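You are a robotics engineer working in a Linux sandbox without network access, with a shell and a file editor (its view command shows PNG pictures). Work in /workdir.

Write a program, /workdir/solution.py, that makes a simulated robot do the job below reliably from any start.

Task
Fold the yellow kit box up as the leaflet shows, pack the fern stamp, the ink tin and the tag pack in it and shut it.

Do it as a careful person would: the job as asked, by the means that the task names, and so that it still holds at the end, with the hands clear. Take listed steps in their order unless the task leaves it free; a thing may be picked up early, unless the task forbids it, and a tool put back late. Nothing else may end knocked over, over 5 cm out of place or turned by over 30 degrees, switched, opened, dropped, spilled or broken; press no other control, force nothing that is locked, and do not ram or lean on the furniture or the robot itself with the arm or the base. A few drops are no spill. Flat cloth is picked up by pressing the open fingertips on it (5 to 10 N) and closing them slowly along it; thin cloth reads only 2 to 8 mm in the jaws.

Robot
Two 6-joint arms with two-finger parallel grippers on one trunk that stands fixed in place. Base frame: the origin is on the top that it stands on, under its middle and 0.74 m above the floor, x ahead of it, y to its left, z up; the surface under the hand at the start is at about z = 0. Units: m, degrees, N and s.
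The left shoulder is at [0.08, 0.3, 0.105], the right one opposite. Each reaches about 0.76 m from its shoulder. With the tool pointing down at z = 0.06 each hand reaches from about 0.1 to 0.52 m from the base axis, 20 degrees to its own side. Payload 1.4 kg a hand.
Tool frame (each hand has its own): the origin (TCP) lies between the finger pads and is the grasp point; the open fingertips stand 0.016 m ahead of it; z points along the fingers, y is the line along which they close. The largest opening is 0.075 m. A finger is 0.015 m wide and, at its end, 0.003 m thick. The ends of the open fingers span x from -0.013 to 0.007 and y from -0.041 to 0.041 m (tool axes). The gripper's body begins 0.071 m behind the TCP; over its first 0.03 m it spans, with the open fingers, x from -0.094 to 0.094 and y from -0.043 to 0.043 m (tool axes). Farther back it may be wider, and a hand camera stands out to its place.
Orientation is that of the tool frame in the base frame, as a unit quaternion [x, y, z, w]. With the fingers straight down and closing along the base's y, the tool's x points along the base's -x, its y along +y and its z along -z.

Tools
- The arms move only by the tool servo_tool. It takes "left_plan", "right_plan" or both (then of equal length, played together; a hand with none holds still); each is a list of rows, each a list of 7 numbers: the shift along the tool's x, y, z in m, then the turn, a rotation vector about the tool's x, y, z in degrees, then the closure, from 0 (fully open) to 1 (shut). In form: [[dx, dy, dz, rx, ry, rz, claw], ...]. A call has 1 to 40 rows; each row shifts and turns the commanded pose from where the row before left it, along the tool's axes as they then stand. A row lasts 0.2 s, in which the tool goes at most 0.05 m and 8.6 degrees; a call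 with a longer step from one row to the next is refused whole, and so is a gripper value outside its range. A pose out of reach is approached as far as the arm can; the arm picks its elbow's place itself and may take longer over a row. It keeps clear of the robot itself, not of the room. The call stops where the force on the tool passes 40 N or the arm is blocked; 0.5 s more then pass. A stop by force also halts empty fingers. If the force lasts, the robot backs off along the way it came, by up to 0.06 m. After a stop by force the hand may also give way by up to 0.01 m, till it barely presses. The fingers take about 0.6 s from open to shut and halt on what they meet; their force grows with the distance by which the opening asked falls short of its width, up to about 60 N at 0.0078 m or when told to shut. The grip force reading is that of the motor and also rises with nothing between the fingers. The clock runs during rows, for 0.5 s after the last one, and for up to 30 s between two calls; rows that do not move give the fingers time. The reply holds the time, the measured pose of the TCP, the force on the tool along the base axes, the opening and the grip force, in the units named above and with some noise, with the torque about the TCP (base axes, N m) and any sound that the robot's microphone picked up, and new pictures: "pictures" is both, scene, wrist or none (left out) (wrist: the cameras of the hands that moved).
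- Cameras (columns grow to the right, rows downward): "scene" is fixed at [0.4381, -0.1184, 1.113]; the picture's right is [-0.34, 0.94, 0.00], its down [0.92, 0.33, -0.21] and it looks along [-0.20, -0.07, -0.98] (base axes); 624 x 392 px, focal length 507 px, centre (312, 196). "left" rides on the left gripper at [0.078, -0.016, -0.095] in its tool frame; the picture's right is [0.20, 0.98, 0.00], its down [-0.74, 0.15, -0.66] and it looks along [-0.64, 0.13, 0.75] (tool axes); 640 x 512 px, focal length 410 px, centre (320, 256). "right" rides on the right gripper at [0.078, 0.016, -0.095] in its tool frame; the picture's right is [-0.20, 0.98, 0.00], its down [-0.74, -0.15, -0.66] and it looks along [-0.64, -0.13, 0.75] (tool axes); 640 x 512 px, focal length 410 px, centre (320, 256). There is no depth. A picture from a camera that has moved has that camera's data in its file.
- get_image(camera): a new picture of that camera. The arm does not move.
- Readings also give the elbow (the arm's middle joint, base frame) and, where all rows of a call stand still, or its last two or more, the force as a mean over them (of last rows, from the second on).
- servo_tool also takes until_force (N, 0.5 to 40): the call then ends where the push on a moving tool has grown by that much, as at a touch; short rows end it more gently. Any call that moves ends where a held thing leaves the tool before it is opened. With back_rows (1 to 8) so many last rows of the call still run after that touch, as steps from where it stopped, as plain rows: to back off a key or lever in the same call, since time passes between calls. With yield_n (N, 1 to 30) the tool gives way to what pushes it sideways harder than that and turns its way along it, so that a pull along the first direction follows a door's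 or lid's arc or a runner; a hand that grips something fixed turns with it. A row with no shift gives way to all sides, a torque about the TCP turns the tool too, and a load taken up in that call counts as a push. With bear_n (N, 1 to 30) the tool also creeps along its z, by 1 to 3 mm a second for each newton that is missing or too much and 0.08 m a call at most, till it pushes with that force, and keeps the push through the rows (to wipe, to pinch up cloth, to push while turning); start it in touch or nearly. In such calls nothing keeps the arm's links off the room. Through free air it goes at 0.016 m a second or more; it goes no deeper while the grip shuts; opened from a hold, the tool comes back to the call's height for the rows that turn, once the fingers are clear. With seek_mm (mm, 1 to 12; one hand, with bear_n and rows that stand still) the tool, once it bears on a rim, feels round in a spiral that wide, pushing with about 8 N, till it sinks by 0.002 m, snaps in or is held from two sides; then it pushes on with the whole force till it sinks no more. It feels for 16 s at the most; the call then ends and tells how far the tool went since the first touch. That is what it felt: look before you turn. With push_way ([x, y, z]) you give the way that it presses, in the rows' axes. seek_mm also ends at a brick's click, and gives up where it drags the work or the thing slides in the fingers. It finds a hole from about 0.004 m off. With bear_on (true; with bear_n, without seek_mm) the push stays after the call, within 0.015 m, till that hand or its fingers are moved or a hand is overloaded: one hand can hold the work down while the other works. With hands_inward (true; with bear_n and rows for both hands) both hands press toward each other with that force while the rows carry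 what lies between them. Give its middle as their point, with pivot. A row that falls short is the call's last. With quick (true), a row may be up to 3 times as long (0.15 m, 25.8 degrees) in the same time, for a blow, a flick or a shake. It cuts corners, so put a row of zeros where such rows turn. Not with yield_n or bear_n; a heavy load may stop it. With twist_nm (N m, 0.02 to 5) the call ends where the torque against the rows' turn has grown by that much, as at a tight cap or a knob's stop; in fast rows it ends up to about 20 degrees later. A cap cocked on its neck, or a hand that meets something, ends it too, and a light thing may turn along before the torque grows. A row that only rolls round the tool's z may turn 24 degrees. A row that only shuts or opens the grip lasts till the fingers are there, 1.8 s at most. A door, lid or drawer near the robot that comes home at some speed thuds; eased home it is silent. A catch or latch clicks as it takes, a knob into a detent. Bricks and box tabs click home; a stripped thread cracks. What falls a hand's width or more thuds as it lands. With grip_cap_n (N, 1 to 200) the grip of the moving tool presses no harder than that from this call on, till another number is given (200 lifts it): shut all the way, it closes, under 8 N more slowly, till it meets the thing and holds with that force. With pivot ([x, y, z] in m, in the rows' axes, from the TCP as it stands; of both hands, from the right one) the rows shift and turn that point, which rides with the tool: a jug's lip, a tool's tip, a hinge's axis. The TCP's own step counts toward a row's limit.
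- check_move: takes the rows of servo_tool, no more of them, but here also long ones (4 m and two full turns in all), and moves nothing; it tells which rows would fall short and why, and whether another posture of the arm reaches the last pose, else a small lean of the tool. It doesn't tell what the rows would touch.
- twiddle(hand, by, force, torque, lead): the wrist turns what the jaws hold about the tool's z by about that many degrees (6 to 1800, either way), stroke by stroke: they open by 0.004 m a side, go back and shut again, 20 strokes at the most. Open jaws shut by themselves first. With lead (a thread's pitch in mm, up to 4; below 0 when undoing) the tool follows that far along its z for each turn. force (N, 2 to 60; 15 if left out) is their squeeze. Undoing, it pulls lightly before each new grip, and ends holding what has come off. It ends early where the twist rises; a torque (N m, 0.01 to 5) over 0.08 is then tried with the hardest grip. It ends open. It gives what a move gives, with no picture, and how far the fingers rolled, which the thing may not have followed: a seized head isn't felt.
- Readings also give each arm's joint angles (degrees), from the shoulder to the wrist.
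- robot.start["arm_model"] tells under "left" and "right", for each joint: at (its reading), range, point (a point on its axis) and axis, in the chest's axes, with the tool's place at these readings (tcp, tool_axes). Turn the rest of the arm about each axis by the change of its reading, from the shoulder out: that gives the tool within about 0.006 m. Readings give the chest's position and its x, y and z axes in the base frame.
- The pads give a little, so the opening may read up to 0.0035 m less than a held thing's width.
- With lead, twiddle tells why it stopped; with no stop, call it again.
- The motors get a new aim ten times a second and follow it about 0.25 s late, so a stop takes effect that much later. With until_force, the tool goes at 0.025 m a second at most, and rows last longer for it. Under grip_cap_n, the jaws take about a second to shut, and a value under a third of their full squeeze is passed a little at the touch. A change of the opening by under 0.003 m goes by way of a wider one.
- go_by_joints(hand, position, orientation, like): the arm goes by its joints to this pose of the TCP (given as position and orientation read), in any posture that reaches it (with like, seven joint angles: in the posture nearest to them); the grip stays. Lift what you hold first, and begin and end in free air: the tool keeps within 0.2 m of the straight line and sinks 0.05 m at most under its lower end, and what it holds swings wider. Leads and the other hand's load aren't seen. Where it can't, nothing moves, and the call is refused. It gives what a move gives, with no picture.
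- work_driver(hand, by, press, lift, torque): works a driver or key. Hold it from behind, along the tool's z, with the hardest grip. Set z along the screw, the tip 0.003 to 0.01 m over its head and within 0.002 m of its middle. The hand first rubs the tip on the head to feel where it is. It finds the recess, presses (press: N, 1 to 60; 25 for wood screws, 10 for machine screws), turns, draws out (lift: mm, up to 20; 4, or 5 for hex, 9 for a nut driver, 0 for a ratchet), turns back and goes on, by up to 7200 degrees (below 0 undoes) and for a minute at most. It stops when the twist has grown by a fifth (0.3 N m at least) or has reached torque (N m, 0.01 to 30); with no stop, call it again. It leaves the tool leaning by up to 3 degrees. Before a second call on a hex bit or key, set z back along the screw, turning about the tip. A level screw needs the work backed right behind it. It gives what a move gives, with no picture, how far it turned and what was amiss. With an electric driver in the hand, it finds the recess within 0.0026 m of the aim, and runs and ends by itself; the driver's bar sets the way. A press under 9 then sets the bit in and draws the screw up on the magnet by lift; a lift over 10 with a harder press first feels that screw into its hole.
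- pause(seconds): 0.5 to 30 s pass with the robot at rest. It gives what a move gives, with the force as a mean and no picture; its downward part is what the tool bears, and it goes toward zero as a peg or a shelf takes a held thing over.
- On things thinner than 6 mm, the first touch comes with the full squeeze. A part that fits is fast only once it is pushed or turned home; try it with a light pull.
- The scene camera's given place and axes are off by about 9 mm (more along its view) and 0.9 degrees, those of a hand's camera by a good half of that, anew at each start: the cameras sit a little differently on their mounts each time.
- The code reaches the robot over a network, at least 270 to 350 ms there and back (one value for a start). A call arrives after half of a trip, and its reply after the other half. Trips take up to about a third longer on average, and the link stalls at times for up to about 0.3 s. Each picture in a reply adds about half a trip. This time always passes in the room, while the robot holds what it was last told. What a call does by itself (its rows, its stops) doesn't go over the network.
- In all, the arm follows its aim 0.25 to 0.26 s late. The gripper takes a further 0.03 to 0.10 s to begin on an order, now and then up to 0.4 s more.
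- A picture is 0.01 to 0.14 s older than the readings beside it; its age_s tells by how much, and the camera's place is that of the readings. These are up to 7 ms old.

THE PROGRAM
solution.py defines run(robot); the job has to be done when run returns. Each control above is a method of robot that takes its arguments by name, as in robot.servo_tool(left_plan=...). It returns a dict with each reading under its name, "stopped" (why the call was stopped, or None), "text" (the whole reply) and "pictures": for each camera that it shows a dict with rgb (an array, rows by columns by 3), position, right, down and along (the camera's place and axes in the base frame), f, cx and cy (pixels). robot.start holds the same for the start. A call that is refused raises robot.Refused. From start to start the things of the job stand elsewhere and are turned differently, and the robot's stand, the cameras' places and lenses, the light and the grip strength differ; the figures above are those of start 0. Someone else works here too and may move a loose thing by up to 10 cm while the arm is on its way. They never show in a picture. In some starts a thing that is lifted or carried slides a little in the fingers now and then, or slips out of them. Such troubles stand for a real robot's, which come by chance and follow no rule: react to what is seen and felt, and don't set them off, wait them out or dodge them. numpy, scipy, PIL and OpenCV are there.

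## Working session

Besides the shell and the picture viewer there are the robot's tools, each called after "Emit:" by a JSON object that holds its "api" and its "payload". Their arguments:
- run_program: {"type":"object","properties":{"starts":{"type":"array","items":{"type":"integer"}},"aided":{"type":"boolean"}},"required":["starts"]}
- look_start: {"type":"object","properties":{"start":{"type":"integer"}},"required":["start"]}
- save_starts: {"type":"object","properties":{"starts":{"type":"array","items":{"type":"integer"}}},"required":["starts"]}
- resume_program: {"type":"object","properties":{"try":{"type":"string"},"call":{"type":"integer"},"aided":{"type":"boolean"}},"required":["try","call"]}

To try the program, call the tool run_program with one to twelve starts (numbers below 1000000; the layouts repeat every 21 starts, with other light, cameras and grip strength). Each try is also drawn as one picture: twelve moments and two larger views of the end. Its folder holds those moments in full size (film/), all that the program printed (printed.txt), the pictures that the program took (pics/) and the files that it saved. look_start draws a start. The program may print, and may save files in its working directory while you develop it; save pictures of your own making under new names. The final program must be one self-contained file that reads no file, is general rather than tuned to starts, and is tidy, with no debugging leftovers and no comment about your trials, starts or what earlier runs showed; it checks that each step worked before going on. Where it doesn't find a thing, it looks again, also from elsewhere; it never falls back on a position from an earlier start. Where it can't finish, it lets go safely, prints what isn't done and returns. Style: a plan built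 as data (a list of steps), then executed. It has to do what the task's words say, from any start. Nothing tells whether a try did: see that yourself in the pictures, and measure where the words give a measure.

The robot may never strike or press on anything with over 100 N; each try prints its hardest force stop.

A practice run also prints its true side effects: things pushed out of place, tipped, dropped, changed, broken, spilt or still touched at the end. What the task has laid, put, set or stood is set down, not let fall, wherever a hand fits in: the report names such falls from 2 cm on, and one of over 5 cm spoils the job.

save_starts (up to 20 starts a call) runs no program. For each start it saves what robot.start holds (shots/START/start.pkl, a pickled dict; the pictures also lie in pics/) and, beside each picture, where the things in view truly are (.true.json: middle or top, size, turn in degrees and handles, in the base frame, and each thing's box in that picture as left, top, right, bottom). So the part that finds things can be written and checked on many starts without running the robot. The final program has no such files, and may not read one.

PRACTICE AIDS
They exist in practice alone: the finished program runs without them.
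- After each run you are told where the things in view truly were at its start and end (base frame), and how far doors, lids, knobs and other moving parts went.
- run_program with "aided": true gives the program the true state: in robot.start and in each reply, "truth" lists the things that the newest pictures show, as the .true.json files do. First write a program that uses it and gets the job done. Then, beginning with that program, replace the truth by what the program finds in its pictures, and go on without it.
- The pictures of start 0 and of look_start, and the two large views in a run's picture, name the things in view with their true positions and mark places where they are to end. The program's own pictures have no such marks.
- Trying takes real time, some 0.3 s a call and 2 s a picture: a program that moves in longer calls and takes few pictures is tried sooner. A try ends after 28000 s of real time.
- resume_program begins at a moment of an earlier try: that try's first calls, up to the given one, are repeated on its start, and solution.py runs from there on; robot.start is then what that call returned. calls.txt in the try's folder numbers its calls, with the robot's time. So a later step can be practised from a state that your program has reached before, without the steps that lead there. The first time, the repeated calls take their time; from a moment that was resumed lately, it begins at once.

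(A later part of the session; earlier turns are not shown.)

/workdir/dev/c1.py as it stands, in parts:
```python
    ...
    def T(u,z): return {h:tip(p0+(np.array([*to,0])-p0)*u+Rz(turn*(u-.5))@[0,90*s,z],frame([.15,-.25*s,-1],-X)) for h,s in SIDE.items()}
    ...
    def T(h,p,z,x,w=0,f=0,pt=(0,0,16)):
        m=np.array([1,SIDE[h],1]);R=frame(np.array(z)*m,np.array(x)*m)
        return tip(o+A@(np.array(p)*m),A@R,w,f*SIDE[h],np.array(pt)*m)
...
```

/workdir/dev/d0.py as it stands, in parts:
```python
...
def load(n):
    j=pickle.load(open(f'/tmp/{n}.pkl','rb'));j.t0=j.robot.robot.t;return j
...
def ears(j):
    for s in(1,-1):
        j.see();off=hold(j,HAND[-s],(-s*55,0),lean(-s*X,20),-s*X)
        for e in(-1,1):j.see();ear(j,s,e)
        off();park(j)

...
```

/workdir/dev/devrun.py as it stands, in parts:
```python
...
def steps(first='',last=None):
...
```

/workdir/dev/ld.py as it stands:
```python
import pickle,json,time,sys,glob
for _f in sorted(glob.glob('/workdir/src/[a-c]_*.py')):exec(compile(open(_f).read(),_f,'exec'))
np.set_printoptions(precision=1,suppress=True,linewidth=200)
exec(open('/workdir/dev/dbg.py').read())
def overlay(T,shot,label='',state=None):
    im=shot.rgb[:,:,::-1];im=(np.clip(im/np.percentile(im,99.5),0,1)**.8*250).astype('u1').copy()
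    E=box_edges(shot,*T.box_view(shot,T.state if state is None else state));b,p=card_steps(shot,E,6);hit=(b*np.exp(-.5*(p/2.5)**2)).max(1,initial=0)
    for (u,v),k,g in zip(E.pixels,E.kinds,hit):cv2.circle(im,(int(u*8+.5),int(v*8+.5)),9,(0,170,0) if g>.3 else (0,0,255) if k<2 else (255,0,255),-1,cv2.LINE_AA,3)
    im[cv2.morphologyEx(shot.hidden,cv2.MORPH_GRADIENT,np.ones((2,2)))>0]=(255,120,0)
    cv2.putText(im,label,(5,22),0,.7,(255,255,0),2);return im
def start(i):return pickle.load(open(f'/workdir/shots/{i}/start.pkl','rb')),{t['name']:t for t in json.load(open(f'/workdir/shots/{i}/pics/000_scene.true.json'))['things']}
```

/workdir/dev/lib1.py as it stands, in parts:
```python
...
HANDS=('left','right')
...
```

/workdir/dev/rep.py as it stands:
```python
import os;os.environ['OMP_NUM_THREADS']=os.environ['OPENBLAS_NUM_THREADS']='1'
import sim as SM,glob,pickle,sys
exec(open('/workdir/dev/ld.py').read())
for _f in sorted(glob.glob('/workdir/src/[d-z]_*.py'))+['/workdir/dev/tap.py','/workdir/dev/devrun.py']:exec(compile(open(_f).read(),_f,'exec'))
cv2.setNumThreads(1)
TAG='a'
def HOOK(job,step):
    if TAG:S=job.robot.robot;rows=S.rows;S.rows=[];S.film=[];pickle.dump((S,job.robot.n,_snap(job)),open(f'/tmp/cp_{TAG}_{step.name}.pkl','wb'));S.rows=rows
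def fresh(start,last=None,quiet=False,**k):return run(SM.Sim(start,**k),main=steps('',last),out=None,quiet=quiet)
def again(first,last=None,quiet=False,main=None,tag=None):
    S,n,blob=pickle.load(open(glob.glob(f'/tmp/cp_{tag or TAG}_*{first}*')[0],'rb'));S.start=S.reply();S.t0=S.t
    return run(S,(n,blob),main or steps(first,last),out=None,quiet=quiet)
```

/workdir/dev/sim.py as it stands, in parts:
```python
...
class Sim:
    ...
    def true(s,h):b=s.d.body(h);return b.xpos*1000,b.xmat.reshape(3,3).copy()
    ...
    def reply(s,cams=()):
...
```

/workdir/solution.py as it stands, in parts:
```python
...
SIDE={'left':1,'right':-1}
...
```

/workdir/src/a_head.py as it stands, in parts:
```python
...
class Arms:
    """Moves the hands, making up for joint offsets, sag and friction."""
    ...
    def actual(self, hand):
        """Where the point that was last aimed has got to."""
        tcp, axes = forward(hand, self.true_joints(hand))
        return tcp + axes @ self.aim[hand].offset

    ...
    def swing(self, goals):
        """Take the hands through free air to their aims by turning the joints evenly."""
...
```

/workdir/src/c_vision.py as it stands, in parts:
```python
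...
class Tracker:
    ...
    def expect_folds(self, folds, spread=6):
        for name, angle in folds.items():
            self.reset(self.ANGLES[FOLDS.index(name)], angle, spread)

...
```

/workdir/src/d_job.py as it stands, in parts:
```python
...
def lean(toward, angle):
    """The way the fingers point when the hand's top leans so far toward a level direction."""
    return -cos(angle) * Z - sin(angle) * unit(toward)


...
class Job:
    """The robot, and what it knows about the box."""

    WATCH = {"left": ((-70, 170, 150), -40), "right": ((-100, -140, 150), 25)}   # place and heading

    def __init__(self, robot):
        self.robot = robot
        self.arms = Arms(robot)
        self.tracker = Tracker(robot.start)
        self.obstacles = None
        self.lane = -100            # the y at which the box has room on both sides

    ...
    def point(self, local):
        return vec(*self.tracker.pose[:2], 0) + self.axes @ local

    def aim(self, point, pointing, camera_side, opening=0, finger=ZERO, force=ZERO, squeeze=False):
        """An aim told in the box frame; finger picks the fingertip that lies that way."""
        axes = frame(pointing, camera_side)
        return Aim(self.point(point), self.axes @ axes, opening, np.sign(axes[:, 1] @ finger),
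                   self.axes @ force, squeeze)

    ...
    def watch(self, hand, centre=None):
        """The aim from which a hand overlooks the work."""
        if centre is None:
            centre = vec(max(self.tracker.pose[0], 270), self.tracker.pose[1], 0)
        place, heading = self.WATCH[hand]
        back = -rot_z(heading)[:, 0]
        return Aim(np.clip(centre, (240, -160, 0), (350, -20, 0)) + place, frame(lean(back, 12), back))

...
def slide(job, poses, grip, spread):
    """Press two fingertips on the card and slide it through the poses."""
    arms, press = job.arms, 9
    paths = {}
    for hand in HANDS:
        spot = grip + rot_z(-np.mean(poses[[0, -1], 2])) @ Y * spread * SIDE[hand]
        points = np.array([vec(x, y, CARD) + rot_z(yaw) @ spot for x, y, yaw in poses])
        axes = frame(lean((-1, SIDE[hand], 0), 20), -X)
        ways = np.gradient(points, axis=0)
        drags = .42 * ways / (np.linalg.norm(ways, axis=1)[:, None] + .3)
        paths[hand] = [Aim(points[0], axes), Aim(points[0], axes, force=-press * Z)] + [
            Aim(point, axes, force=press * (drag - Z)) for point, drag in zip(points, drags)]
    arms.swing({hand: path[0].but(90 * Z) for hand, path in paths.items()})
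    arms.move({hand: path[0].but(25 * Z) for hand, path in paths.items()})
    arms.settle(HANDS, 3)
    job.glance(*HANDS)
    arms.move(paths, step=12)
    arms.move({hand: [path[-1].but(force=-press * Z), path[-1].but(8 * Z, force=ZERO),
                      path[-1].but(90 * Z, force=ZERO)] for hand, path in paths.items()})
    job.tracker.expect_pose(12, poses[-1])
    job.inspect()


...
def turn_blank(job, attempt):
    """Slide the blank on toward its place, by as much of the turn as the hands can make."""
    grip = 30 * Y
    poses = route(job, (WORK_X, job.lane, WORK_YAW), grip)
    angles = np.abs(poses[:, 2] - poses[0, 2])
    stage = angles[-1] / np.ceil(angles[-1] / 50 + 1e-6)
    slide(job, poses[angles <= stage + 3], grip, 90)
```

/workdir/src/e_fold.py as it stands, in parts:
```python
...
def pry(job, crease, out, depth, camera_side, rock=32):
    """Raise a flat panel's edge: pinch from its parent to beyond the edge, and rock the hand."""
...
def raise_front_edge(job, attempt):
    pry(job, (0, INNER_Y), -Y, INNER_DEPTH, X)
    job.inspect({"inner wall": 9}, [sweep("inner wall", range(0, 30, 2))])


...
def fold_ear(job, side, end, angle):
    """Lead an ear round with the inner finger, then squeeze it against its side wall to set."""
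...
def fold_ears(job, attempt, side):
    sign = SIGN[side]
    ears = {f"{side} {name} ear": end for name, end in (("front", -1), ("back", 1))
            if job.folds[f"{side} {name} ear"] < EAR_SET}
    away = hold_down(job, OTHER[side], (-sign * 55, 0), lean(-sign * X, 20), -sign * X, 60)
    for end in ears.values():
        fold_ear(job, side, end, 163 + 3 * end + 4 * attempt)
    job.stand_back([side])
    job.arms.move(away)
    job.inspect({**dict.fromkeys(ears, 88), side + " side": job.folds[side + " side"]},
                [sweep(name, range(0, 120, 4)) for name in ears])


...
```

```bash
cd /workdir/dev; cat > t.py <<'E'
exec(open('rep.py').read());TAG=None
mv=Arms.move
def move(s,paths,step=25,**k):
    if step!=12:return mv(s,paths,step,**k)
    S=s.robot.robot
    for i in range(len(paths['left'])):
        mv(s,{h:p[i] for h,p in paths.items()},step);print([(paths[h][i].point.round(),(S.true(h)[0]+S.true(h)[1][:,2]*16-paths[h][i].point).round()) for h in HANDS],s.robot.T['box'][3].round(),{k:int(v) for k,v in s.reply['contacts'].items() if 'fing' in k})
Arms.move=move
j=again('turn it',main=lambda j:turn_blank(j,0),tag='a',quiet=True)
E
python3 t.py | sed 's/array//g'
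```

```text
[(([242., -80.,   3.]), ([-3.,  1.,  2.])), (([ 313., -245.,    3.]), ([-2.,  3.,  2.]))] 10.0 {'base-rfingtip': 5, 'BW-lfingtip': 3}
[(([242., -80.,   3.]), ([-3.,  1.,  2.])), (([ 313., -245.,    3.]), ([-2.,  3.,  2.]))] 10.0 {'base-rfingtip': 12, 'BW-lfingtip': 10}
[(([242., -80.,   3.]), ([-3.,  1.,  2.])), (([ 313., -245.,    3.]), ([-2.,  2.,  2.]))] 10.0 {'base-rfingtip': 12, 'BW-lfingtip': 10}
[(([246., -89.,   3.]), ([-5.,  7.,  2.])), (([ 317., -254.,    3.]), ([-5.,  8.,  2.]))] 10.0 {'base-rfingtip': 10, 'BW-lfingtip': 13}
[(([247., -92.,   3.]), ([-6., 10.,  2.])), (([ 319., -257.,    3.]), ([-6., 11.,  2.]))] 10.0 {'base-rfingtip': 10, 'BW-lfingtip': 11}
[(([251., -91.,   3.]), ([-9.,  9.,  2.])), (([ 317., -258.,    3.]), ([-4., 12.,  2.]))] 10.0 {'base-rfingtip': 11, 'BW-lfingtip': 11}
[(([262., -88.,   3.]), ([-16.,   6.,   2.])), (([ 314., -260.,    3.]), ([-4.,  9.,  2.]))] 9.0 {'base-rfingtip': 11, 'BW-lfingtip': 13}
[(([279., -85.,   3.]), ([-23.,   3.,   1.])), (([ 310., -263.,    3.]), ([-2.,  6.,  2.]))] 6.0 {'base-rfingtip': 10, 'BW-lfingtip': 14}
[(([296., -85.,   3.]), ([-26.,   3.,   1.])), (([ 306., -264.,    3.]), ([-1.,  4.,  2.]))] 3.0 {'base-rfingtip': 11, 'BW-lfingtip': 14}
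[(([314., -84.,   3.]), ([-30.,   6.,   1.])), (([ 304., -264.,    3.]), ([1., 5., 2.]))] -0.0 {'base-rfingtip': 12, 'BW-lfingtip': 12}
[(([334., -80.,   3.]), ([-28.,   7.,   1.])), (([ 302., -258.,    3.]), ([2., 3., 2.]))] -5.0 {'base-rfingtip': 16, 'BW-lfingtip': 13}
[(([351., -74.,   3.]), ([-26.,   7.,   1.])), (([ 300., -246.,    3.]), ([ 4., -1.,  2.]))] -10.0 {'base-rfingtip': 11, 'BW-lfingtip': 19}
[(([366., -67.,   3.]), ([-24.,   7.,   1.])), (([ 294., -233.,    3.]), ([ 7., -6.,  2.]))] -14.0 {'base-rfingtip': 13, 'BW-lfingtip': 17, 'L-lfingtip': 12}
== @45 end t=65.4
```

```bash
cd /workdir/dev; python3 - <<'E'
s=open('../src/d_job.py').read()
s=s.replace("job.arms, 9","job.arms, 7").replace("lean((-1, SIDE[hand], 0), 20)","lean(SIDE[hand] * Y, 12)").replace(".42 * ways",".55 * ways")
s=s.replace("""    arms.move({hand: [path[-1].but(force=-press * Z),""","""    for _ in range(2):
        lags = {hand: (path[-1].point - arms.actual(hand)) * (1, 1, 0) for hand, path in paths.items()}
        if max(map(np.linalg.norm, lags.values())) > 3:
            arms.move({hand: arms.aim[hand].but(lag.clip(-15, 15)) for hand, lag in lags.items()}, step=8)
    arms.move({hand: [path[-1].but(force=-press * Z),""")
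s=s.replace("angles[-1] / 50 + 1e-6","angles[-1] / 55 + 1e-6").replace('"left": ((-70, 170, 150), -40)','"left": ((-60, 200, 150), -40)')
open('../src/d_job.py','w').write(s)
s=open('../src/e_fold.py').read()
s=s.replace("""    for end in ears.values():
        fold_ear(job, side, end, 163 + 3 * end + 4 * attempt)""","""    for name, end in ears.items():
        fold_ear(job, side, end, 164 + 3 * end + 3 * attempt)
        job.tracker.expect_folds({name: 85})""")
s=s.replace("""    pry(job, (0, INNER_Y), -Y, INNER_DEPTH, X)""","""    job.arms.swing({"left": job.watch("left").but(70 * Y)})
    pry(job, (0, INNER_Y), -Y, INNER_DEPTH, X)""")
open('../src/e_fold.py','w').write(s)
E
cat > t.py <<'E'
exec(open('rep.py').read());TAG=None
j=fresh(int(sys.argv[1]),'front edge',edge=440)
E
(python3 t.py 7 > /tmp/1.txt & python3 t.py 0 > /tmp/2.txt; wait); cat /tmp/1.txt /tmp/2.txt
cat > b.py <<'E'
# b.py [-r RUN CALL] [first [last]] | [-x exp.py]
import sys,pickle,glob
a=sys.argv[1:];src=''.join(open(f).read() for f in sorted(glob.glob('/workdir/src/*.py')))
if a[:1]!=['final']:
    src+=''.join(open('/workdir/dev/'+f).read() for f in('tap.py','devrun.py'))
    if a[:1]==['-r']:
        e=[e for e in pickle.load(open(glob.glob(f'/workdir/runs/{a[1]}*')[0]+'/log.pkl','rb')) if e['n']==int(a[2])][0];src+=f"RESUME=({e['n']},{e['keep']!r})\n";a=a[3:]
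    src+=open('/workdir/dev/'+a[1]).read() if a[:1]==['-x'] else f"MAIN=steps(*{a!r})\n"
open('/workdir/solution.py','w').write(src);compile(src,'s','exec')
E
python3 b.py
```

```text
== @0 find the flat box
#1 find_blank t1 lF5,1,5 w75 rF-2,0,-2 w75  box=272,-118,1,29,0 L=0 {'LLW-mast': 348} 
   @3 see1 0.97 -5.3,1.1,-0.3
== @21 turn it to face the robot
#26 slide t51 lF-12,6,6 w-0 rF-7,-2,7 w-0  box=311,-140,1,21,0 t-shirt=320,238,0,0,0 {'LF-shirt': 3} 
   @34 see3 0.06 0.2,-7.6,-31.3
#39 slide t72 lF-12,4,7 w-0 rF-8,-2,6 w-0  box=310,-148,1,12,0 t-shirt=356,243,0,0,0 {'LF-shirt': 2} 
#41 slide t75 lF-15,8,6 w-0 rF8,-3,7 w-0  box=312,-148,1,11,0 t-shirt=362,244,0,0,0  
   @47 see3 0.09 -2.1,0.8,-24.5
#52 slide t95 lF-14,6,6 w-0 rF-1,-6,8 w-0  box=336,-140,1,-7,0 t-shirt=363,251,0,0,0 {'LF-shirt': 2} 
#53 slide t97 lF-14,8,6 w-0 rF7,-3,6 w-0  box=339,-134,1,-12,0 t-shirt=364,260,0,0,0  
#55 slide t99 lF-15,10,6 w-0 rF6,-2,5 w-0  box=339,-133,1,-15,0  
#66 slide t116 lF-13,6,6 w-0 rF9,0,7 w-0  box=348,-123,1,-33,0  
#78 slide t133 lF-12,5,6 w-0 rF9,0,7 w-0  box=341,-107,1,-47,0  
#91 slide t154 lF9,-7,9 w-0 rF7,-2,7 w-0  box=297,-91,1,-72,0  
#104 slide t173 lF6,-8,9 w-0 rF4,-3,5 w-0  box=282,-81,1,-83,0  
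#117 slide t191 lF3,4,9 w-0 rF9,4,8 w-0  box=281,-81,1,-86,0 L=-1  
#119 slide t193 lF-6,5,7 w-0 rF10,2,8 w-0  box=279,-82,1,-87,0  
== @125 raise the front edge
#132 pry t212 rF-5,-4,17 w61  box=276,-81,2,-87,0 IW=29 WT=18  
#133 pry t215  box=274,-81,1,-87,0 IW=34 WT=15  
#134 pry t216 rF3,6,15 w64  IW=20 WT=6  
#135 pry t219 rF1,1,-3 w75  IW=13 WT=4  
   @140 see3 0.97 0.9,-0.9,-0.1 IW~8
== @140 end t=222.9
== @0 find the flat box
#1 find_blank t1 lF2,0,2 w75 rF-2,0,-2 w75  LFE=56 {'LLW-mast': 373, 'LS-mount': 1064} 
#2 find_blank t4 lF2,-2,3 w75 rF3,-5,4 w75  LFE=62  
   @3 see1 0.84 -9.5,-0.3,0.3 LFE~0(62) LBE~0(89)
#4 find_blank t10 lF-2,8,-6 w75  LFE=63  
#6 find_blank t12  LS=-1  
#7 find_blank t14 lF0,-4,2 w75  LBE=90  
   @10 see3 0.78 -6.9,-2.9,-0.3 LFE~0(62) LBE~0(90)
#11 find_blank t20 lF-2,5,-3 w75  box=223,-215,2,14,0 LFE=62  
#13 find_blank t25 rF2,-4,4 w75  LLW=-1  
#15 find_blank t28  LFE=60  
#18 find_blank t34 rF4,5,2 w75  box=225,-214,2,14,0 LFE=58  
   @19 see3 0.86 -0.2,1.2,0.2 LFE~0(58) LBE~0(89)
== @21 turn it to face the robot
#23 slide t42 lF1,-1,1 w-0 rF-1,1,3 w-0  BW=11 LLW=-4 L=-13  
#24 settle t44 lF1,0,0 w-0  BW=9 L=-11  
#25 settle t45 lF2,0,-1 w-0  BW=6 LFE=57 LLW=-2 L=-8  
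#26 glance t45  BW=3 L=-3  
#27 glance t46  box=227,-214,2,14,0 LLW=0 L=-1  
   @27 see2 0.96 0.2,0.5,0.2 LFE~0(56) LBE~0(90)
#28 slide t52 lF-9,6,3 w-0 rF3,-9,9 w-0  box=229,-214,2,14,0 BW=1 LFE=54  
#31 slide t57 lF1,-3,2 w-0 rF-1,2,-2 w-0  box=230,-213,2,14,0 LFE=52  
   @36 see3 0.05 69.5,13.9,-47.6 LFE~0(52) LBE~0(91)
   @36 see3 0.96 1.6,1.6,0.4 LFE~0(52) LBE~0(91)
#37 slide t64 lF-1,4,-2 w-0 rF-5,1,-2 w-0  box=231,-211,2,13,0  
   @41 see2 0.96 0.3,0.4,0.5 LFE~0(52) LBE~0(90)
#42 slide t74 lF-10,4,5 w-0 rF4,-9,9 w-0  box=233,-210,2,12,0  
#44 slide t76 lF-10,6,5 w-0 rF-4,-8,8 w-0  LFE=51  
#45 slide t79 lF2,-3,2 w-0 rF0,1,-3 w-0  box=234,-209,2,12,0  
#46 stand_back t81 lF2,-2,2 w-0 rF3,2,4 w-0  box=247,-206,1,13,0 LBE=52 LFE=34 LS=0  
   @50 see3 0.05 52.6,7.8,-47.5 LFE~0(34) LBE~0(52)
   @50 see3 0.96 1.6,1.1,0.3 LFE~0(34) LBE~0(52)
   @54 see2 0.96 0.5,0.3,0.3 LFE~0(34) LBE~0(52)
#55 slide t94 lF-9,5,5 w-0 rF2,-4,6 w-0  box=295,-199,1,-14,0 L=0 t-shirt=300,194,0,0,0 {'LF-shirt': 2} 
#58 slide t99 lF2,-2,2 w-0 rF0,0,-3 w-0  L=-1  
   @63 see3 0.89 1.2,0.9,0.3 LFE~0(34) LBE~0(52)
   @67 see2 0.88 0.8,0.2,0.2 LFE~0(34) LBE~0(52)
#68 slide t114 lF-8,3,6 w-0 rF6,-4,6 w-0  box=311,-175,1,-34,0 L=0  
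#71 slide t118 lF-8,9,-7 w-0 rF-1,0,-2 w-0  L=-1  
   @76 see3 0.88 0.6,0.7,0.2 LFE~0(34) LBE~0(52)
   @80 see2 0.88 1.1,0.1,0.1 LFE~0(34) LBE~0(52)
#81 slide t132 lF-9,4,6 w-0 rF8,-3,7 w-0  box=316,-156,1,-51,0 L=0  
#84 slide t137 lF-6,7,-3 w-0 rF0,0,-3 w-0  L=-2  
   @89 see3 0.85 1.1,0.3,0.2 LFE~0(34) LBE~0(52)
   @93 see2 0.82 1.5,-0.4,0.1 LFE~0(34) LBE~0(52)
#94 slide t152 lF7,-2,6 w-0 rF8,0,7 w-0  box=283,-126,1,-71,0 LBE=43 L=0 {'LBE-lfingroot': 6} 
#96 slide t155 lF-4,6,8 w-0 rF-2,-3,8 w-0  LBE=45  
#97 slide t157 lF-5,3,-2 w-0 rF-1,1,-2 w-0  LBE=51 L=-3 {'LBE-lfingroot': 4} 
   @102 see3 0.84 1.5,0.3,0.0 LFE~0(34) LBE~0(51)
   @106 see2 0.90 0.2,-1.0,0.2 LFE~0(34) LBE~0(51)
#107 slide t172 lF7,-2,7 w-0 rF8,0,8 w-0  box=276,-117,1,-84,0  
#109 slide t174 lF-3,4,6 w-0 rF-4,-3,8 w-0  LBE=49  
#110 slide t176 lF-3,1,-2 w-0 rF0,2,-3 w-0  LBE=51  
   @115 see3 0.86 1.7,-0.0,0.0 LFE~0(34) LBE~0(51)
   @119 see2 0.89 -0.6,-1.0,0.1 LFE~0(34) LBE~0(51)
#120 slide t190 lF6,-2,7 w-0 rF8,0,7 w-0  box=274,-116,1,-88,0  
   @128 see3 0.86 2.0,-0.3,0.0 LFE~0(34) LBE~0(51)
== @128 raise the front edge
   @131 see1 0.59 1.4,1.3,0.1 LFE~0(34) LBE~0(51)
#135 pry t212 rF-4,-4,18 w61  box=270,-115,2,-88,0 IW=29 WT=18  
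#136 pry t214  box=268,-115,1,-88,0 IW=34 WT=15  
#137 pry t216 rF5,4,15 w64  IW=20 WT=6  
#138 pry t218 rF1,0,-3 w75  IW=13 WT=4 {'IW-mount': 3} 
   @143 see3 0.87 1.8,-0.4,0.0 IW~9 LFE~0(34) LBE~0(51)
== @143 end t=222.3
```

```bash
cd /workdir && ls -la . src dev && wc -l src/*.py dev/*.py
```

```text
.:
total 104
drwxr-xr-x  9 agent agent  4096 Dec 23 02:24 .
drwxr-xr-x 22 root  root   4096 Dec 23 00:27 ..
drwxr-xr-x  2 agent agent  4096 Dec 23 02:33 dev
-rwxr-xr-x  1 agent agent   158 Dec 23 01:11 o
drwxr-xr-x  2 agent agent  4096 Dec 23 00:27 pics
drwxr-xr-x 24 agent agent  4096 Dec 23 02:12 runs
drwxr-xr-x 42 agent agent  4096 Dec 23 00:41 shots
-rw-r--r--  1 agent agent 63055 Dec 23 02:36 solution.py
drwxr-xr-x  2 agent agent  4096 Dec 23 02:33 src
drwxr-xr-x  3 agent agent  4096 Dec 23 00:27 start0
drwxr-xr-x  2 agent agent  4096 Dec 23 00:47 v

dev:
total 172
drwxr-xr-x 2 agent agent  4096 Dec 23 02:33 .
drwxr-xr-x 9 agent agent  4096 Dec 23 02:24 ..
-rw-r--r-- 1 agent agent   615 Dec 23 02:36 b.py
-rw-r--r-- 1 agent agent  1465 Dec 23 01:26 c1.py
-rw-r--r-- 1 agent agent 16237 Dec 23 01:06 cal.pkl
-rw-r--r-- 1 agent agent  1710 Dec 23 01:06 cal.py
-rw-r--r-- 1 agent agent  4922 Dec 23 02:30 d0.py
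-rw-r--r-- 1 agent agent   924 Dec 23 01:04 dbg.py
-rw-r--r-- 1 agent agent  3204 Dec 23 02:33 devrun.py
-rw-r--r-- 1 agent agent  1350 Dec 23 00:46 e1.py
-rw-r--r-- 1 agent agent  1895 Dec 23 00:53 e2.py
-rw-r--r-- 1 agent agent  1183 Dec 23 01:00 e3.py
-rw-r--r-- 1 agent agent   726 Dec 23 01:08 e4.py
-rw-r--r-- 1 agent agent   712 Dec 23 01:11 e5.py
-rw-r--r-- 1 agent agent   404 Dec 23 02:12 e6.py
-rw-r--r-- 1 agent agent   501 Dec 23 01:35 e7.py
-rw-r--r-- 1 agent agent  1586 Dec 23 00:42 kin.py
-rw-r--r-- 1 agent agent  1004 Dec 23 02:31 ld.py
-rw-r--r-- 1 agent agent  6371 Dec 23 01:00 lib0.py
-rw-r--r-- 1 agent agent  7523 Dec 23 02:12 lib1.py
-rw-r--r-- 1 agent agent  2407 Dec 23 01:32 mock.py
-rw-r--r-- 1 agent agent  2247 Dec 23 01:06 model.py
-rw-r--r-- 1 agent agent   761 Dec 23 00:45 mont.py
-rw-r--r-- 1 agent agent   862 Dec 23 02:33 rep.py
-rw-r--r-- 1 agent agent   926 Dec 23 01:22 show.py
-rw-r--r-- 1 agent agent 16945 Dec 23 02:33 sim.py
-rw-r--r-- 1 agent agent    85 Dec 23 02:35 t.py
-rw-r--r-- 1 agent agent   455 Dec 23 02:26 t2.py
-rw-r--r-- 1 agent agent  2126 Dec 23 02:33 tap.py
-rw-r--r-- 1 agent agent  8553 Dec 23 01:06 vision.py

src:
total 76
drwxr-xr-x 2 agent agent  4096 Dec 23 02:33 .
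drwxr-xr-x 9 agent agent  4096 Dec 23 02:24 ..
-rw-r--r-- 1 agent agent 12014 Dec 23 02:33 a_head.py
-rw-r--r-- 1 agent agent  6309 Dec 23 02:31 b_model.py
-rw-r--r-- 1 agent agent 18972 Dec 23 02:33 c_vision.py
-rw-r--r-- 1 agent agent 10008 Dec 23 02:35 d_job.py
-rw-r--r-- 1 agent agent  8667 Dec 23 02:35 e_fold.py
-rw-r--r-- 1 agent agent  1739 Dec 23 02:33 z_plan.py
   312 src/a_head.py
   132 src/b_model.py
   412 src/c_vision.py
   215 src/d_job.py
   181 src/e_fold.py
    50 src/z_plan.py
     9 dev/b.py
    28 dev/c1.py
    24 dev/cal.py
    81 dev/d0.py
    13 dev/dbg.py
    50 dev/devrun.py
    19 dev/e1.py
    31 dev/e2.py
    23 dev/e3.py
    14 dev/e4.py
    12 dev/e5.py
    10 dev/e6.py
    10 dev/e7.py
    37 dev/kin.py
    11 dev/ld.py
   131 dev/lib0.py
   145 dev/lib1.py
    39 dev/mock.py
    38 dev/model.py
    13 dev/mont.py
    12 dev/rep.py
    14 dev/show.py
   182 dev/sim.py
     2 dev/t.py
     6 dev/t2.py
    28 dev/tap.py
   155 dev/vision.py
  2439 total
```

```bash
cd /workdir && cat src/a_head.py src/b_model.py
```

```text
"""Fold the kit box, pack the three goods into it and shut it.

Lengths are in mm, angles in degrees and forces in N.  The box frame lies in the
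middle of the box's base, with x toward its right side, y toward the lid and z up.
"""
from typing import NamedTuple

import cv2
import numpy as np
from scipy.spatial.transform import Rotation

X, Y, Z = np.eye(3)
ZERO = np.zeros(3)
HANDS = ("left", "right")
SIDE = {"left": 1, "right": -1}
OTHER = {"left": "right", "right": "left"}


class Failure(Exception):
    """A step cannot be carried out."""


# ---------------------------------------------------------------- geometry

def sin(angle):
    return np.sin(np.radians(angle))


def cos(angle):
    return np.cos(np.radians(angle))


def atan2(y, x):
    return np.degrees(np.arctan2(y, x))


def wrap(angle, period=360):
    return (angle + period / 2) % period - period / 2


def vec(*values):
    return np.array(values, float)


def unit(v):
    return np.asarray(v, float) / np.linalg.norm(v)


def rot_x(angle):
    c, s = cos(angle), sin(angle)
    return np.array([[1, 0, 0], [0, c, -s], [0, s, c]])


def rot_y(angle):
    c, s = cos(angle), sin(angle)
    return np.array([[c, 0, s], [0, 1, 0], [-s, 0, c]])


def rot_z(angle):
    c, s = cos(angle), sin(angle)
    return np.array([[c, -s, 0], [s, c, 0], [0, 0, 1]])


def turn(rotvec):
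    return Rotation.from_rotvec(np.radians(rotvec)).as_matrix()


def rotvec_of(matrix):
    return np.degrees(Rotation.from_matrix(matrix).as_rotvec())


def frame(z, x):
    """Axes with the given z and with x as near to the given one as can be."""
    z = unit(z)
    x = unit(np.asarray(x, float) - z * (z @ x))
    return np.column_stack([x, np.cross(z, x), z])


def orthonormal(matrix):
    u, _, v = np.linalg.svd(matrix)
    return u @ v


# ---------------------------------------------------------------- the arms

JOINT_RANGE = np.array([[-148, 173], [-88, 118], [2, 175], [-88, 88], [2, 178], [-118, 118]], float)
JOINT_STIFFNESS = vec(63, 85, 80, 11, 11, 10) * 1000    # N mm / rad
JOINT_FRICTION = vec(.17, .48, .38, .17, .26, .26)      # how far a joint trails its command
UPPER_ARM, FOREARM, WRIST = vec(0, 0, 264), vec(245, 0, 60), vec(74, 0, 0)
WRIST_TO_TCP = vec(44, 0, 166.3)                        # tool axes
FINGERTIP = 16
OPEN = 75


def arm_base(hand):
    return vec(60, 300 * SIDE[hand], 105)


def arm_links(hand, q):
    """Shoulder, elbow, both wrist points and TCP, and the tool's axes."""
    side = SIDE[hand]
    axes = rot_z(-side * q[0])
    points = [arm_base(hand) + 20 * axes[:, 0]]
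    for pitch, link in ((q[1], UPPER_ARM), (q[2] - 90, FOREARM), (q[3], WRIST)):
        axes = axes @ rot_y(pitch)
        points.append(points[-1] + axes @ link)
    axes = axes @ rot_z(side * (q[4] - 90)) @ rot_x(-side * q[5]) @ rot_y(90)
    return points + [points[-1] + axes @ WRIST_TO_TCP], axes


def forward(hand, q):
    points, axes = arm_links(hand, q)
    return points[-1], axes


def inverse(hand, tcp, axes):
    """Joint angles for a pose, and their margin to the limits (below 0: out of reach)."""
    side = SIDE[hand]
    wrist = tcp - axes @ WRIST_TO_TCP - arm_base(hand)
    azimuth = atan2(wrist[1], wrist[0])
    local = rot_z(-azimuth) @ axes @ rot_y(-90)
    pitch = atan2(-local[2, 0], local[0, 0])
    yaw = np.degrees(np.arcsin(np.clip(local[1, 0], -1, 1)))
    rest = rot_z(-yaw) @ rot_y(-pitch) @ local
    out = np.hypot(*wrist[:2]) - 20 - WRIST[0] * cos(pitch)
    up = wrist[2] + WRIST[0] * sin(pitch)
    a, b = UPPER_ARM[2], np.linalg.norm(FOREARM)
    stretch = (out * out + up * up - a * a - b * b) / (2 * a * b)
    bend = np.degrees(np.arccos(np.clip(stretch, -1, 1)))
    shoulder = atan2(out, up) - atan2(b * sin(bend), a + b * cos(bend))
    elbow = bend + atan2(FOREARM[2], FOREARM[0])
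    q = vec(-side * azimuth, shoulder, elbow, pitch - shoulder - elbow + 90,
            90 + side * yaw, -side * atan2(rest[2, 1], rest[1, 1]))
    return q, min((q - JOINT_RANGE[:, 0]).min(), (JOINT_RANGE[:, 1] - q).min(), (.97 - stretch) * 100)


def jacobian(hand, q, offset):
    """Shift of a point of the tool per radian of each joint."""
    def place(angles):
        tcp, axes = forward(hand, angles)
        return tcp + axes @ offset
    here = place(q)
    return np.column_stack([(place(q + .01 * d) - here) / np.radians(.01) for d in np.eye(6)])


def read_pose(reply, hand):
    return (np.array(reply[hand + "_position"]) * 1000,
            Rotation.from_quat(reply[hand + "_orientation"]).as_matrix())


def read_joints(reply, hand):
    return inverse(hand, *read_pose(reply, hand))[0]


class Aim(NamedTuple):
    """Where a hand is meant to be and how hard it is meant to push."""
    point: np.ndarray           # a fingertip, or the middle between the two
    axes: np.ndarray
    opening: float = 0
    finger: float = 0           # the fingertip at point: 1 or -1 along the tool's y
    force: np.ndarray = ZERO
    squeeze: bool = False       # the jaws are told to shut, whatever their opening

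    @property
    def offset(self):
        return vec(0, self.finger * self.opening / 2, FINGERTIP)

    @property
    def tcp(self):
        return self.point - self.axes @ self.offset

    def but(self, shift=ZERO, **changes):
        return self._replace(point=self.point + shift, **changes)

    def joints(self, hand):
        """The joint angles to ask for, so that the soft arm gives the force at the point."""
        aim = self
        hinge = unit(np.cross(Z, arm_base(hand) - self.point))
        for _ in range(10):     # where the wrist falls short, the hand leans toward its shoulder
            q, margin = inverse(hand, aim.tcp, aim.axes)
            if margin > 2:
                break
            aim = aim.but(axes=turn(hinge * min(6, 2.5 - margin)) @ aim.axes)
        else:
            raise Failure(f"the {hand} hand cannot reach {self.point.round()}")
        if self.force.any():
            q = q + np.degrees(jacobian(hand, q, self.offset).T @ self.force / JOINT_STIFFNESS)
        return q

    def toward(self, goal, share):
        start = self.tcp + self.axes @ self._replace(finger=goal.finger).offset
        return goal._replace(
            point=start + (goal.point - start) * share,
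            axes=self.axes @ turn(rotvec_of(self.axes.T @ goal.axes) * share),
            opening=self.opening + (goal.opening - self.opening) * share,
            force=self.force + (goal.force - self.force) * share)


class Arms:
    """Moves the hands, making up for joint offsets, sag and friction."""

    def __init__(self, robot):
        self.robot = robot
        self.reply = robot.start
        self.offsets = {hand: np.zeros(6) for hand in HANDS}    # true minus read angles
        self.sag = {hand: np.zeros(6) for hand in HANDS}
        self.heading = {hand: np.zeros(6) for hand in HANDS}
        self.jaws = {hand: OPEN for hand in HANDS}
        self.command, self.aim, self.joints = {}, {}, {}
        self.heard = ""
        for hand in HANDS:
            self.rest(hand)

    def true_joints(self, hand):
        return read_joints(self.reply, hand) + self.offsets[hand]

    def opening(self, hand):
        return self.reply[hand + "_width"] * 1000

    def force(self, hand):
        return np.array(self.reply[hand + "_contact_force"])

    def actual(self, hand):
        """Where the point that was last aimed has got to."""
        tcp, axes = forward(hand, self.true_joints(hand))
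        return tcp + axes @ self.aim[hand].offset

    def rest(self, hand):
        """Take the pose that the hand has as its aim."""
        self.command[hand] = read_pose(self.reply, hand)
        self.joints[hand] = self.true_joints(hand)
        tcp, axes = forward(hand, self.joints[hand])
        self.aim[hand] = Aim(tcp + FINGERTIP * axes[:, 2], axes, self.jaws[hand])

    def move(self, paths, step=25, **options):
        """Lead the hands along straight lines through their aims, in step with each other."""
        paths = {hand: [path] if isinstance(path, Aim) else path for hand, path in paths.items()}
        rows = {hand: [] for hand in paths}
        last = {hand: self.aim[hand] for hand in paths}
        for i in range(max(map(len, paths.values()))):
            goals = {hand: path[min(i, len(path) - 1)] for hand, path in paths.items()}
            count = max(max(self._row_count(hand, last[hand].joints(hand), goal.joints(hand), step),
                            int(abs(goal.opening - last[hand].opening) * 2 / step))
                        for hand, goal in goals.items())
            for hand, goal in goals.items():
                for k in range(1, count + 1):
                    aim = last[hand].toward(goal, k / count)
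                    rows[hand].append((aim.joints(hand), 0 if aim.squeeze else aim.opening))
            last = goals
        self._play(rows, last, options)

    def swing(self, goals):
        """Take the hands through free air to their aims by turning the joints evenly."""
        ends = {hand: goal.joints(hand) for hand, goal in goals.items()}
        count = 1
        while True:
            ways = {hand: np.linspace(self.joints[hand], end, count + 1) for hand, end in ends.items()}
            if all(self._row_count(hand, a, b, 35) == 1
                   for hand, way in ways.items() for a, b in zip(way, way[1:])):
                break
            count += 1 + count // 6
        self._play({hand: [(q, 0 if goal.squeeze else goal.opening) for q in ways[hand][1:]]
                    for hand, goal in goals.items()}, goals, {})

    def settle(self, hands, within=1.5):
        """In free air, work off what the hands lack to their aims."""
        for _ in range(3):
            off = [h for h in hands if np.linalg.norm(self.actual(h) - self.aim[h].point) > within]
            if not off:
                return
            for hand in off:
                asked = inverse(hand, *self.command[hand])[0] - JOINT_FRICTION * self.heading[hand]
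                self.sag[hand] = np.clip(asked - read_joints(self.reply, hand), -2.5, 2.5)
            self.move({hand: self.aim[hand] for hand in off})

    def wait(self, seconds):
        self._receive(self.robot.pause(seconds=seconds))

    @staticmethod
    def _row_count(hand, start, end, step):
        (p, a), (q, b) = forward(hand, start), forward(hand, end)
        return int(max(np.linalg.norm(q - p) / step, np.linalg.norm(rotvec_of(a.T @ b)) / min(7, step / 2))) + 1

    def _row(self, hand, q, jaws):
        self.heading[hand] = np.clip(self.heading[hand] + (q - self.joints[hand]) / .25, -1, 1)
        self.joints[hand] = q
        q = q - self.offsets[hand] + self.sag[hand] + JOINT_FRICTION * self.heading[hand]
        goal, goal_axes = forward(hand, np.clip(q, JOINT_RANGE[:, 0] + .5, JOINT_RANGE[:, 1] - .5))
        tcp, axes = self.command[hand]
        shift, twist = axes.T @ (goal - tcp), rotvec_of(axes.T @ goal_axes)
        scale = 1 / max(1, np.linalg.norm(shift) / 49, np.linalg.norm(twist) / 8.5)
        self.command[hand] = tcp + axes @ shift * scale, axes @ turn(twist * scale)
        if abs(jaws - self.jaws[hand]) > 3.2 or jaws in (0, OPEN):   # smaller changes open the jaws first
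            self.jaws[hand] = jaws
        return [*(shift * scale / 1000).tolist(), *(twist * scale).tolist(),
                float(np.clip(1 - self.jaws[hand] / OPEN, 0, 1))]

    def _play(self, rows, goals, options):
        self.aim.update(goals)
        for first in range(0, max(map(len, rows.values())), 40):
            plans = {hand + "_plan": [self._row(hand, *row) for row in way[first:first + 40]]
                     for hand, way in rows.items()}
            self._receive(self.robot.servo_tool(**plans, **options))
            if self.reply["stopped"]:
                for hand in rows:
                    self.rest(hand)
                raise Failure(f"a move was stopped: {self.reply['stopped']}")

    def _receive(self, reply):
        self.reply = reply
        self.heard += reply["text"]


# ---------------------------------------------------------------- shapes

CARD = 2.8
SIDE_X, SIDE_DEPTH = 86.8, 47.9
EAR_Y = 73.4
FRONT_Y, TOP_Y, INNER_Y, INNER_DEPTH = -76.9, -124.7, -131.4, 46.1
BACK_Y, LID_Y, FLAP_Y, FLAP_DEPTH = 76, 124.6, 267.7, 39
WING_X, WING_DEPTH = 81.7, 40
SLOTS = [[(a, -73), (a, -67.5), (b, -67.5), (b, -73)] for a, b in ((29, 66), (-66, -29))]
SIGN = {"left": -1, "right": 1}     # along the box's x


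class Panel(NamedTuple):
    parent: str
    crease: tuple       # a point of its crease in the flat blank
    axis: tuple         # it folds up about this
    outline: list


def blank_panels():
    def mirrored(*half):
        return list(half) + [(-x, y) for x, y in reversed(half)]

    panels = {
        "base": Panel("", (0, 0), (1, 0), mirrored((SIDE_X, FRONT_Y), (SIDE_X, BACK_Y))),
        "front wall": Panel("base", (0, FRONT_Y), (-1, 0), mirrored((88, TOP_Y), (88, FRONT_Y))),
        "wall top": Panel("front wall", (0, TOP_Y), (-1, 0), mirrored((83.5, INNER_Y), (83.5, TOP_Y))),
        "inner wall": Panel("wall top", (0, INNER_Y), (-1, 0), mirrored(
            (30, -177.5), (32, -180.5), (63, -180.5), (65, -177.5), (80, -177.5), (83.5, INNER_Y))),
        "back wall": Panel("base", (0, BACK_Y), (1, 0), mirrored((SIDE_X, BACK_Y), (SIDE_X, LID_Y))),
        "lid": Panel("back wall", (0, LID_Y), (1, 0), mirrored((WING_X, LID_Y), (WING_X, FLAP_Y))),
        "flap": Panel("lid", (0, FLAP_Y), (1, 0), mirrored((78, FLAP_Y), (65, FLAP_Y + FLAP_DEPTH)))}
    for name, sign in SIGN.items():
        def placed(*outline):
            return [(sign * x, y) for x, y in outline][::sign]

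        panels[name + " side"] = Panel("base", (sign * SIDE_X, 0), (0, -sign), placed(
            (SIDE_X, -EAR_Y), (134.7, -EAR_Y), (134.7, EAR_Y), (SIDE_X, EAR_Y)))
        panels[name + " front ear"] = Panel(name + " side", (0, -EAR_Y), (-1, 0), placed(
            (89.5, -132.7), (122, -132.7), (132.7, -113), (132.7, -EAR_Y), (89.5, -EAR_Y)))
        panels[name + " back ear"] = Panel(name + " side", (0, EAR_Y), (1, 0), placed(
            (89.5, EAR_Y), (132.7, EAR_Y), (132.7, 110), (122, 128.2), (89.5, 128.2)))
        panels[name + " wing"] = Panel("lid", (sign * WING_X, 0), (0, -sign), placed(
            (WING_X, 130.5), (93, 134.3), (104.4, 145.6), (114.3, 159.8), (121.7, 176), (121.7, 246),
            (WING_X, 261.5)))
    return panels


PANELS = blank_panels()
FOLDS = [name for name in PANELS if name not in ("base", "wall top")]   # the wall top goes with the inner wall


def panel_frames(folds):
    """For each panel, the turn and shift that take it from the flat blank to its place."""
    frames = {"base": (np.eye(3), vec(0, 0, 1.6))}
    for name, panel in PANELS.items():
        if panel.parent:
            angle = folds["inner wall" if name == "wall top" else name]
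            fold = rot_x(panel.axis[0] * angle) if panel.axis[0] else rot_y(panel.axis[1] * angle)
            crease = vec(*panel.crease, 0)
            axes, shift = frames[panel.parent]
            frames[name] = axes @ fold, shift + axes @ (crease - fold @ crease)
    return frames


def panel_corners(folds):
    return [np.pad(PANELS[name].outline, ((0, 0), (0, 1))) @ axes.T + shift
            for name, (axes, shift) in panel_frames(folds).items()]


def rim_samples(name, spacing=3.5):
    """Rows of point, direction, outward direction and 'is a crease' along a panel's rim."""
    others = [np.array(panel.outline, "f4") for other, panel in PANELS.items() if other != name]
    rows = []
    for ring in [PANELS[name].outline] + (SLOTS if name == "base" else []):
        for start, end in zip(np.array(ring, float), np.roll(ring, -1, 0)):
            length = np.linalg.norm(end - start)
            along = (end - start) / length
            out = vec(along[1], -along[0])
            count = int((length - 2) / spacing)
            for share in (np.arange(count) + .5) / max(count, 1):
                point = start + along * (1 + (length - 2) * share)
                crease = any(cv2.pointPolygonTest(o, tuple(point + .5 * out), False) > 0 for o in others)
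                rows.append([*point, 0, *along, 0, *out, 0, crease])
    return np.array(rows)


def hull_planes(outline):
    hull = cv2.convexHull(np.array(outline, "f4"))[:, 0].astype(float)
    normals = np.array([unit((y, -x)) for x, y in np.roll(hull, -1, 0) - hull])
    return normals, (normals * hull).sum(1)


RIMS = {name: rim_samples(name) for name in PANELS}
HULLS = {name: hull_planes(panel.outline) for name, panel in PANELS.items()}

# Sections of a finger: tool z, least and greatest tool x, thickness.
FINGER_SECTIONS = [(16, -5.6, 6, 2.5), (8, -12.5, 6.5, 4), (-11, -29, 6.5, 7.5), (-24, -41, 6.5, 13),
                   (-34, -58, 7, 17.5), (-42, -90, 7, 22), (-60, -94, 7, 26)]
# The outline of a finger as its own camera sees it, from the pad.
FINGER_OUTLINE = np.array([(6.3, 18.5, -38), (6, 7.5, -11), (6, 2.9, 14.7), (5.7, 2.2, 16),
                           (5.7, .1, 16), (-5.5, .1, 16), (-22.2, .2, -4), (-40.4, 1.6, -24)])


def block(xs, ys, zs):
    return np.array([(x, y, z) for x in xs for y in ys for z in zs], float)


def rod(start, end, radius):
    axes = frame(end - start, (.1, 1, .01))
    ring = np.array([axes @ (cos(a), sin(a), 0) for a in range(0, 360, 45)]) * radius
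    return np.vstack([ring + start - axes[:, 2] * radius, ring + end + axes[:, 2] * radius])


def arm_shapes(hand, q, opening, whole=True):
    """Convex pieces of the gripper, and with whole of the rest of the arm too."""
    (shoulder, elbow, wrist, knuckle, tcp), axes = arm_links(hand, q)
    pieces = [block((-88, 0), (-48, 48), (-85, -60))]
    for sign in (1, -1):
        rings = [block((low, high), (sign * opening / 2, sign * (opening / 2 + thick)), (z,))
                 for z, low, high, thick in FINGER_SECTIONS]
        pieces += [np.vstack(pair) for pair in zip(rings, rings[1:])]
    if whole:
        camera_y = -16 * SIDE[hand]
        pieces += [block((-20, 98), (camera_y - 15, camera_y + 15), (-119, -92)),
                   rod(vec(-44, 0, -115), vec(-44, 0, -170), 32)]
    pieces = [piece @ axes.T + tcp for piece in pieces]
    if whole:
        pieces += [rod(shoulder, elbow, 45), rod(elbow, wrist, 55), rod(wrist, knuckle, 48)]
    return pieces
```

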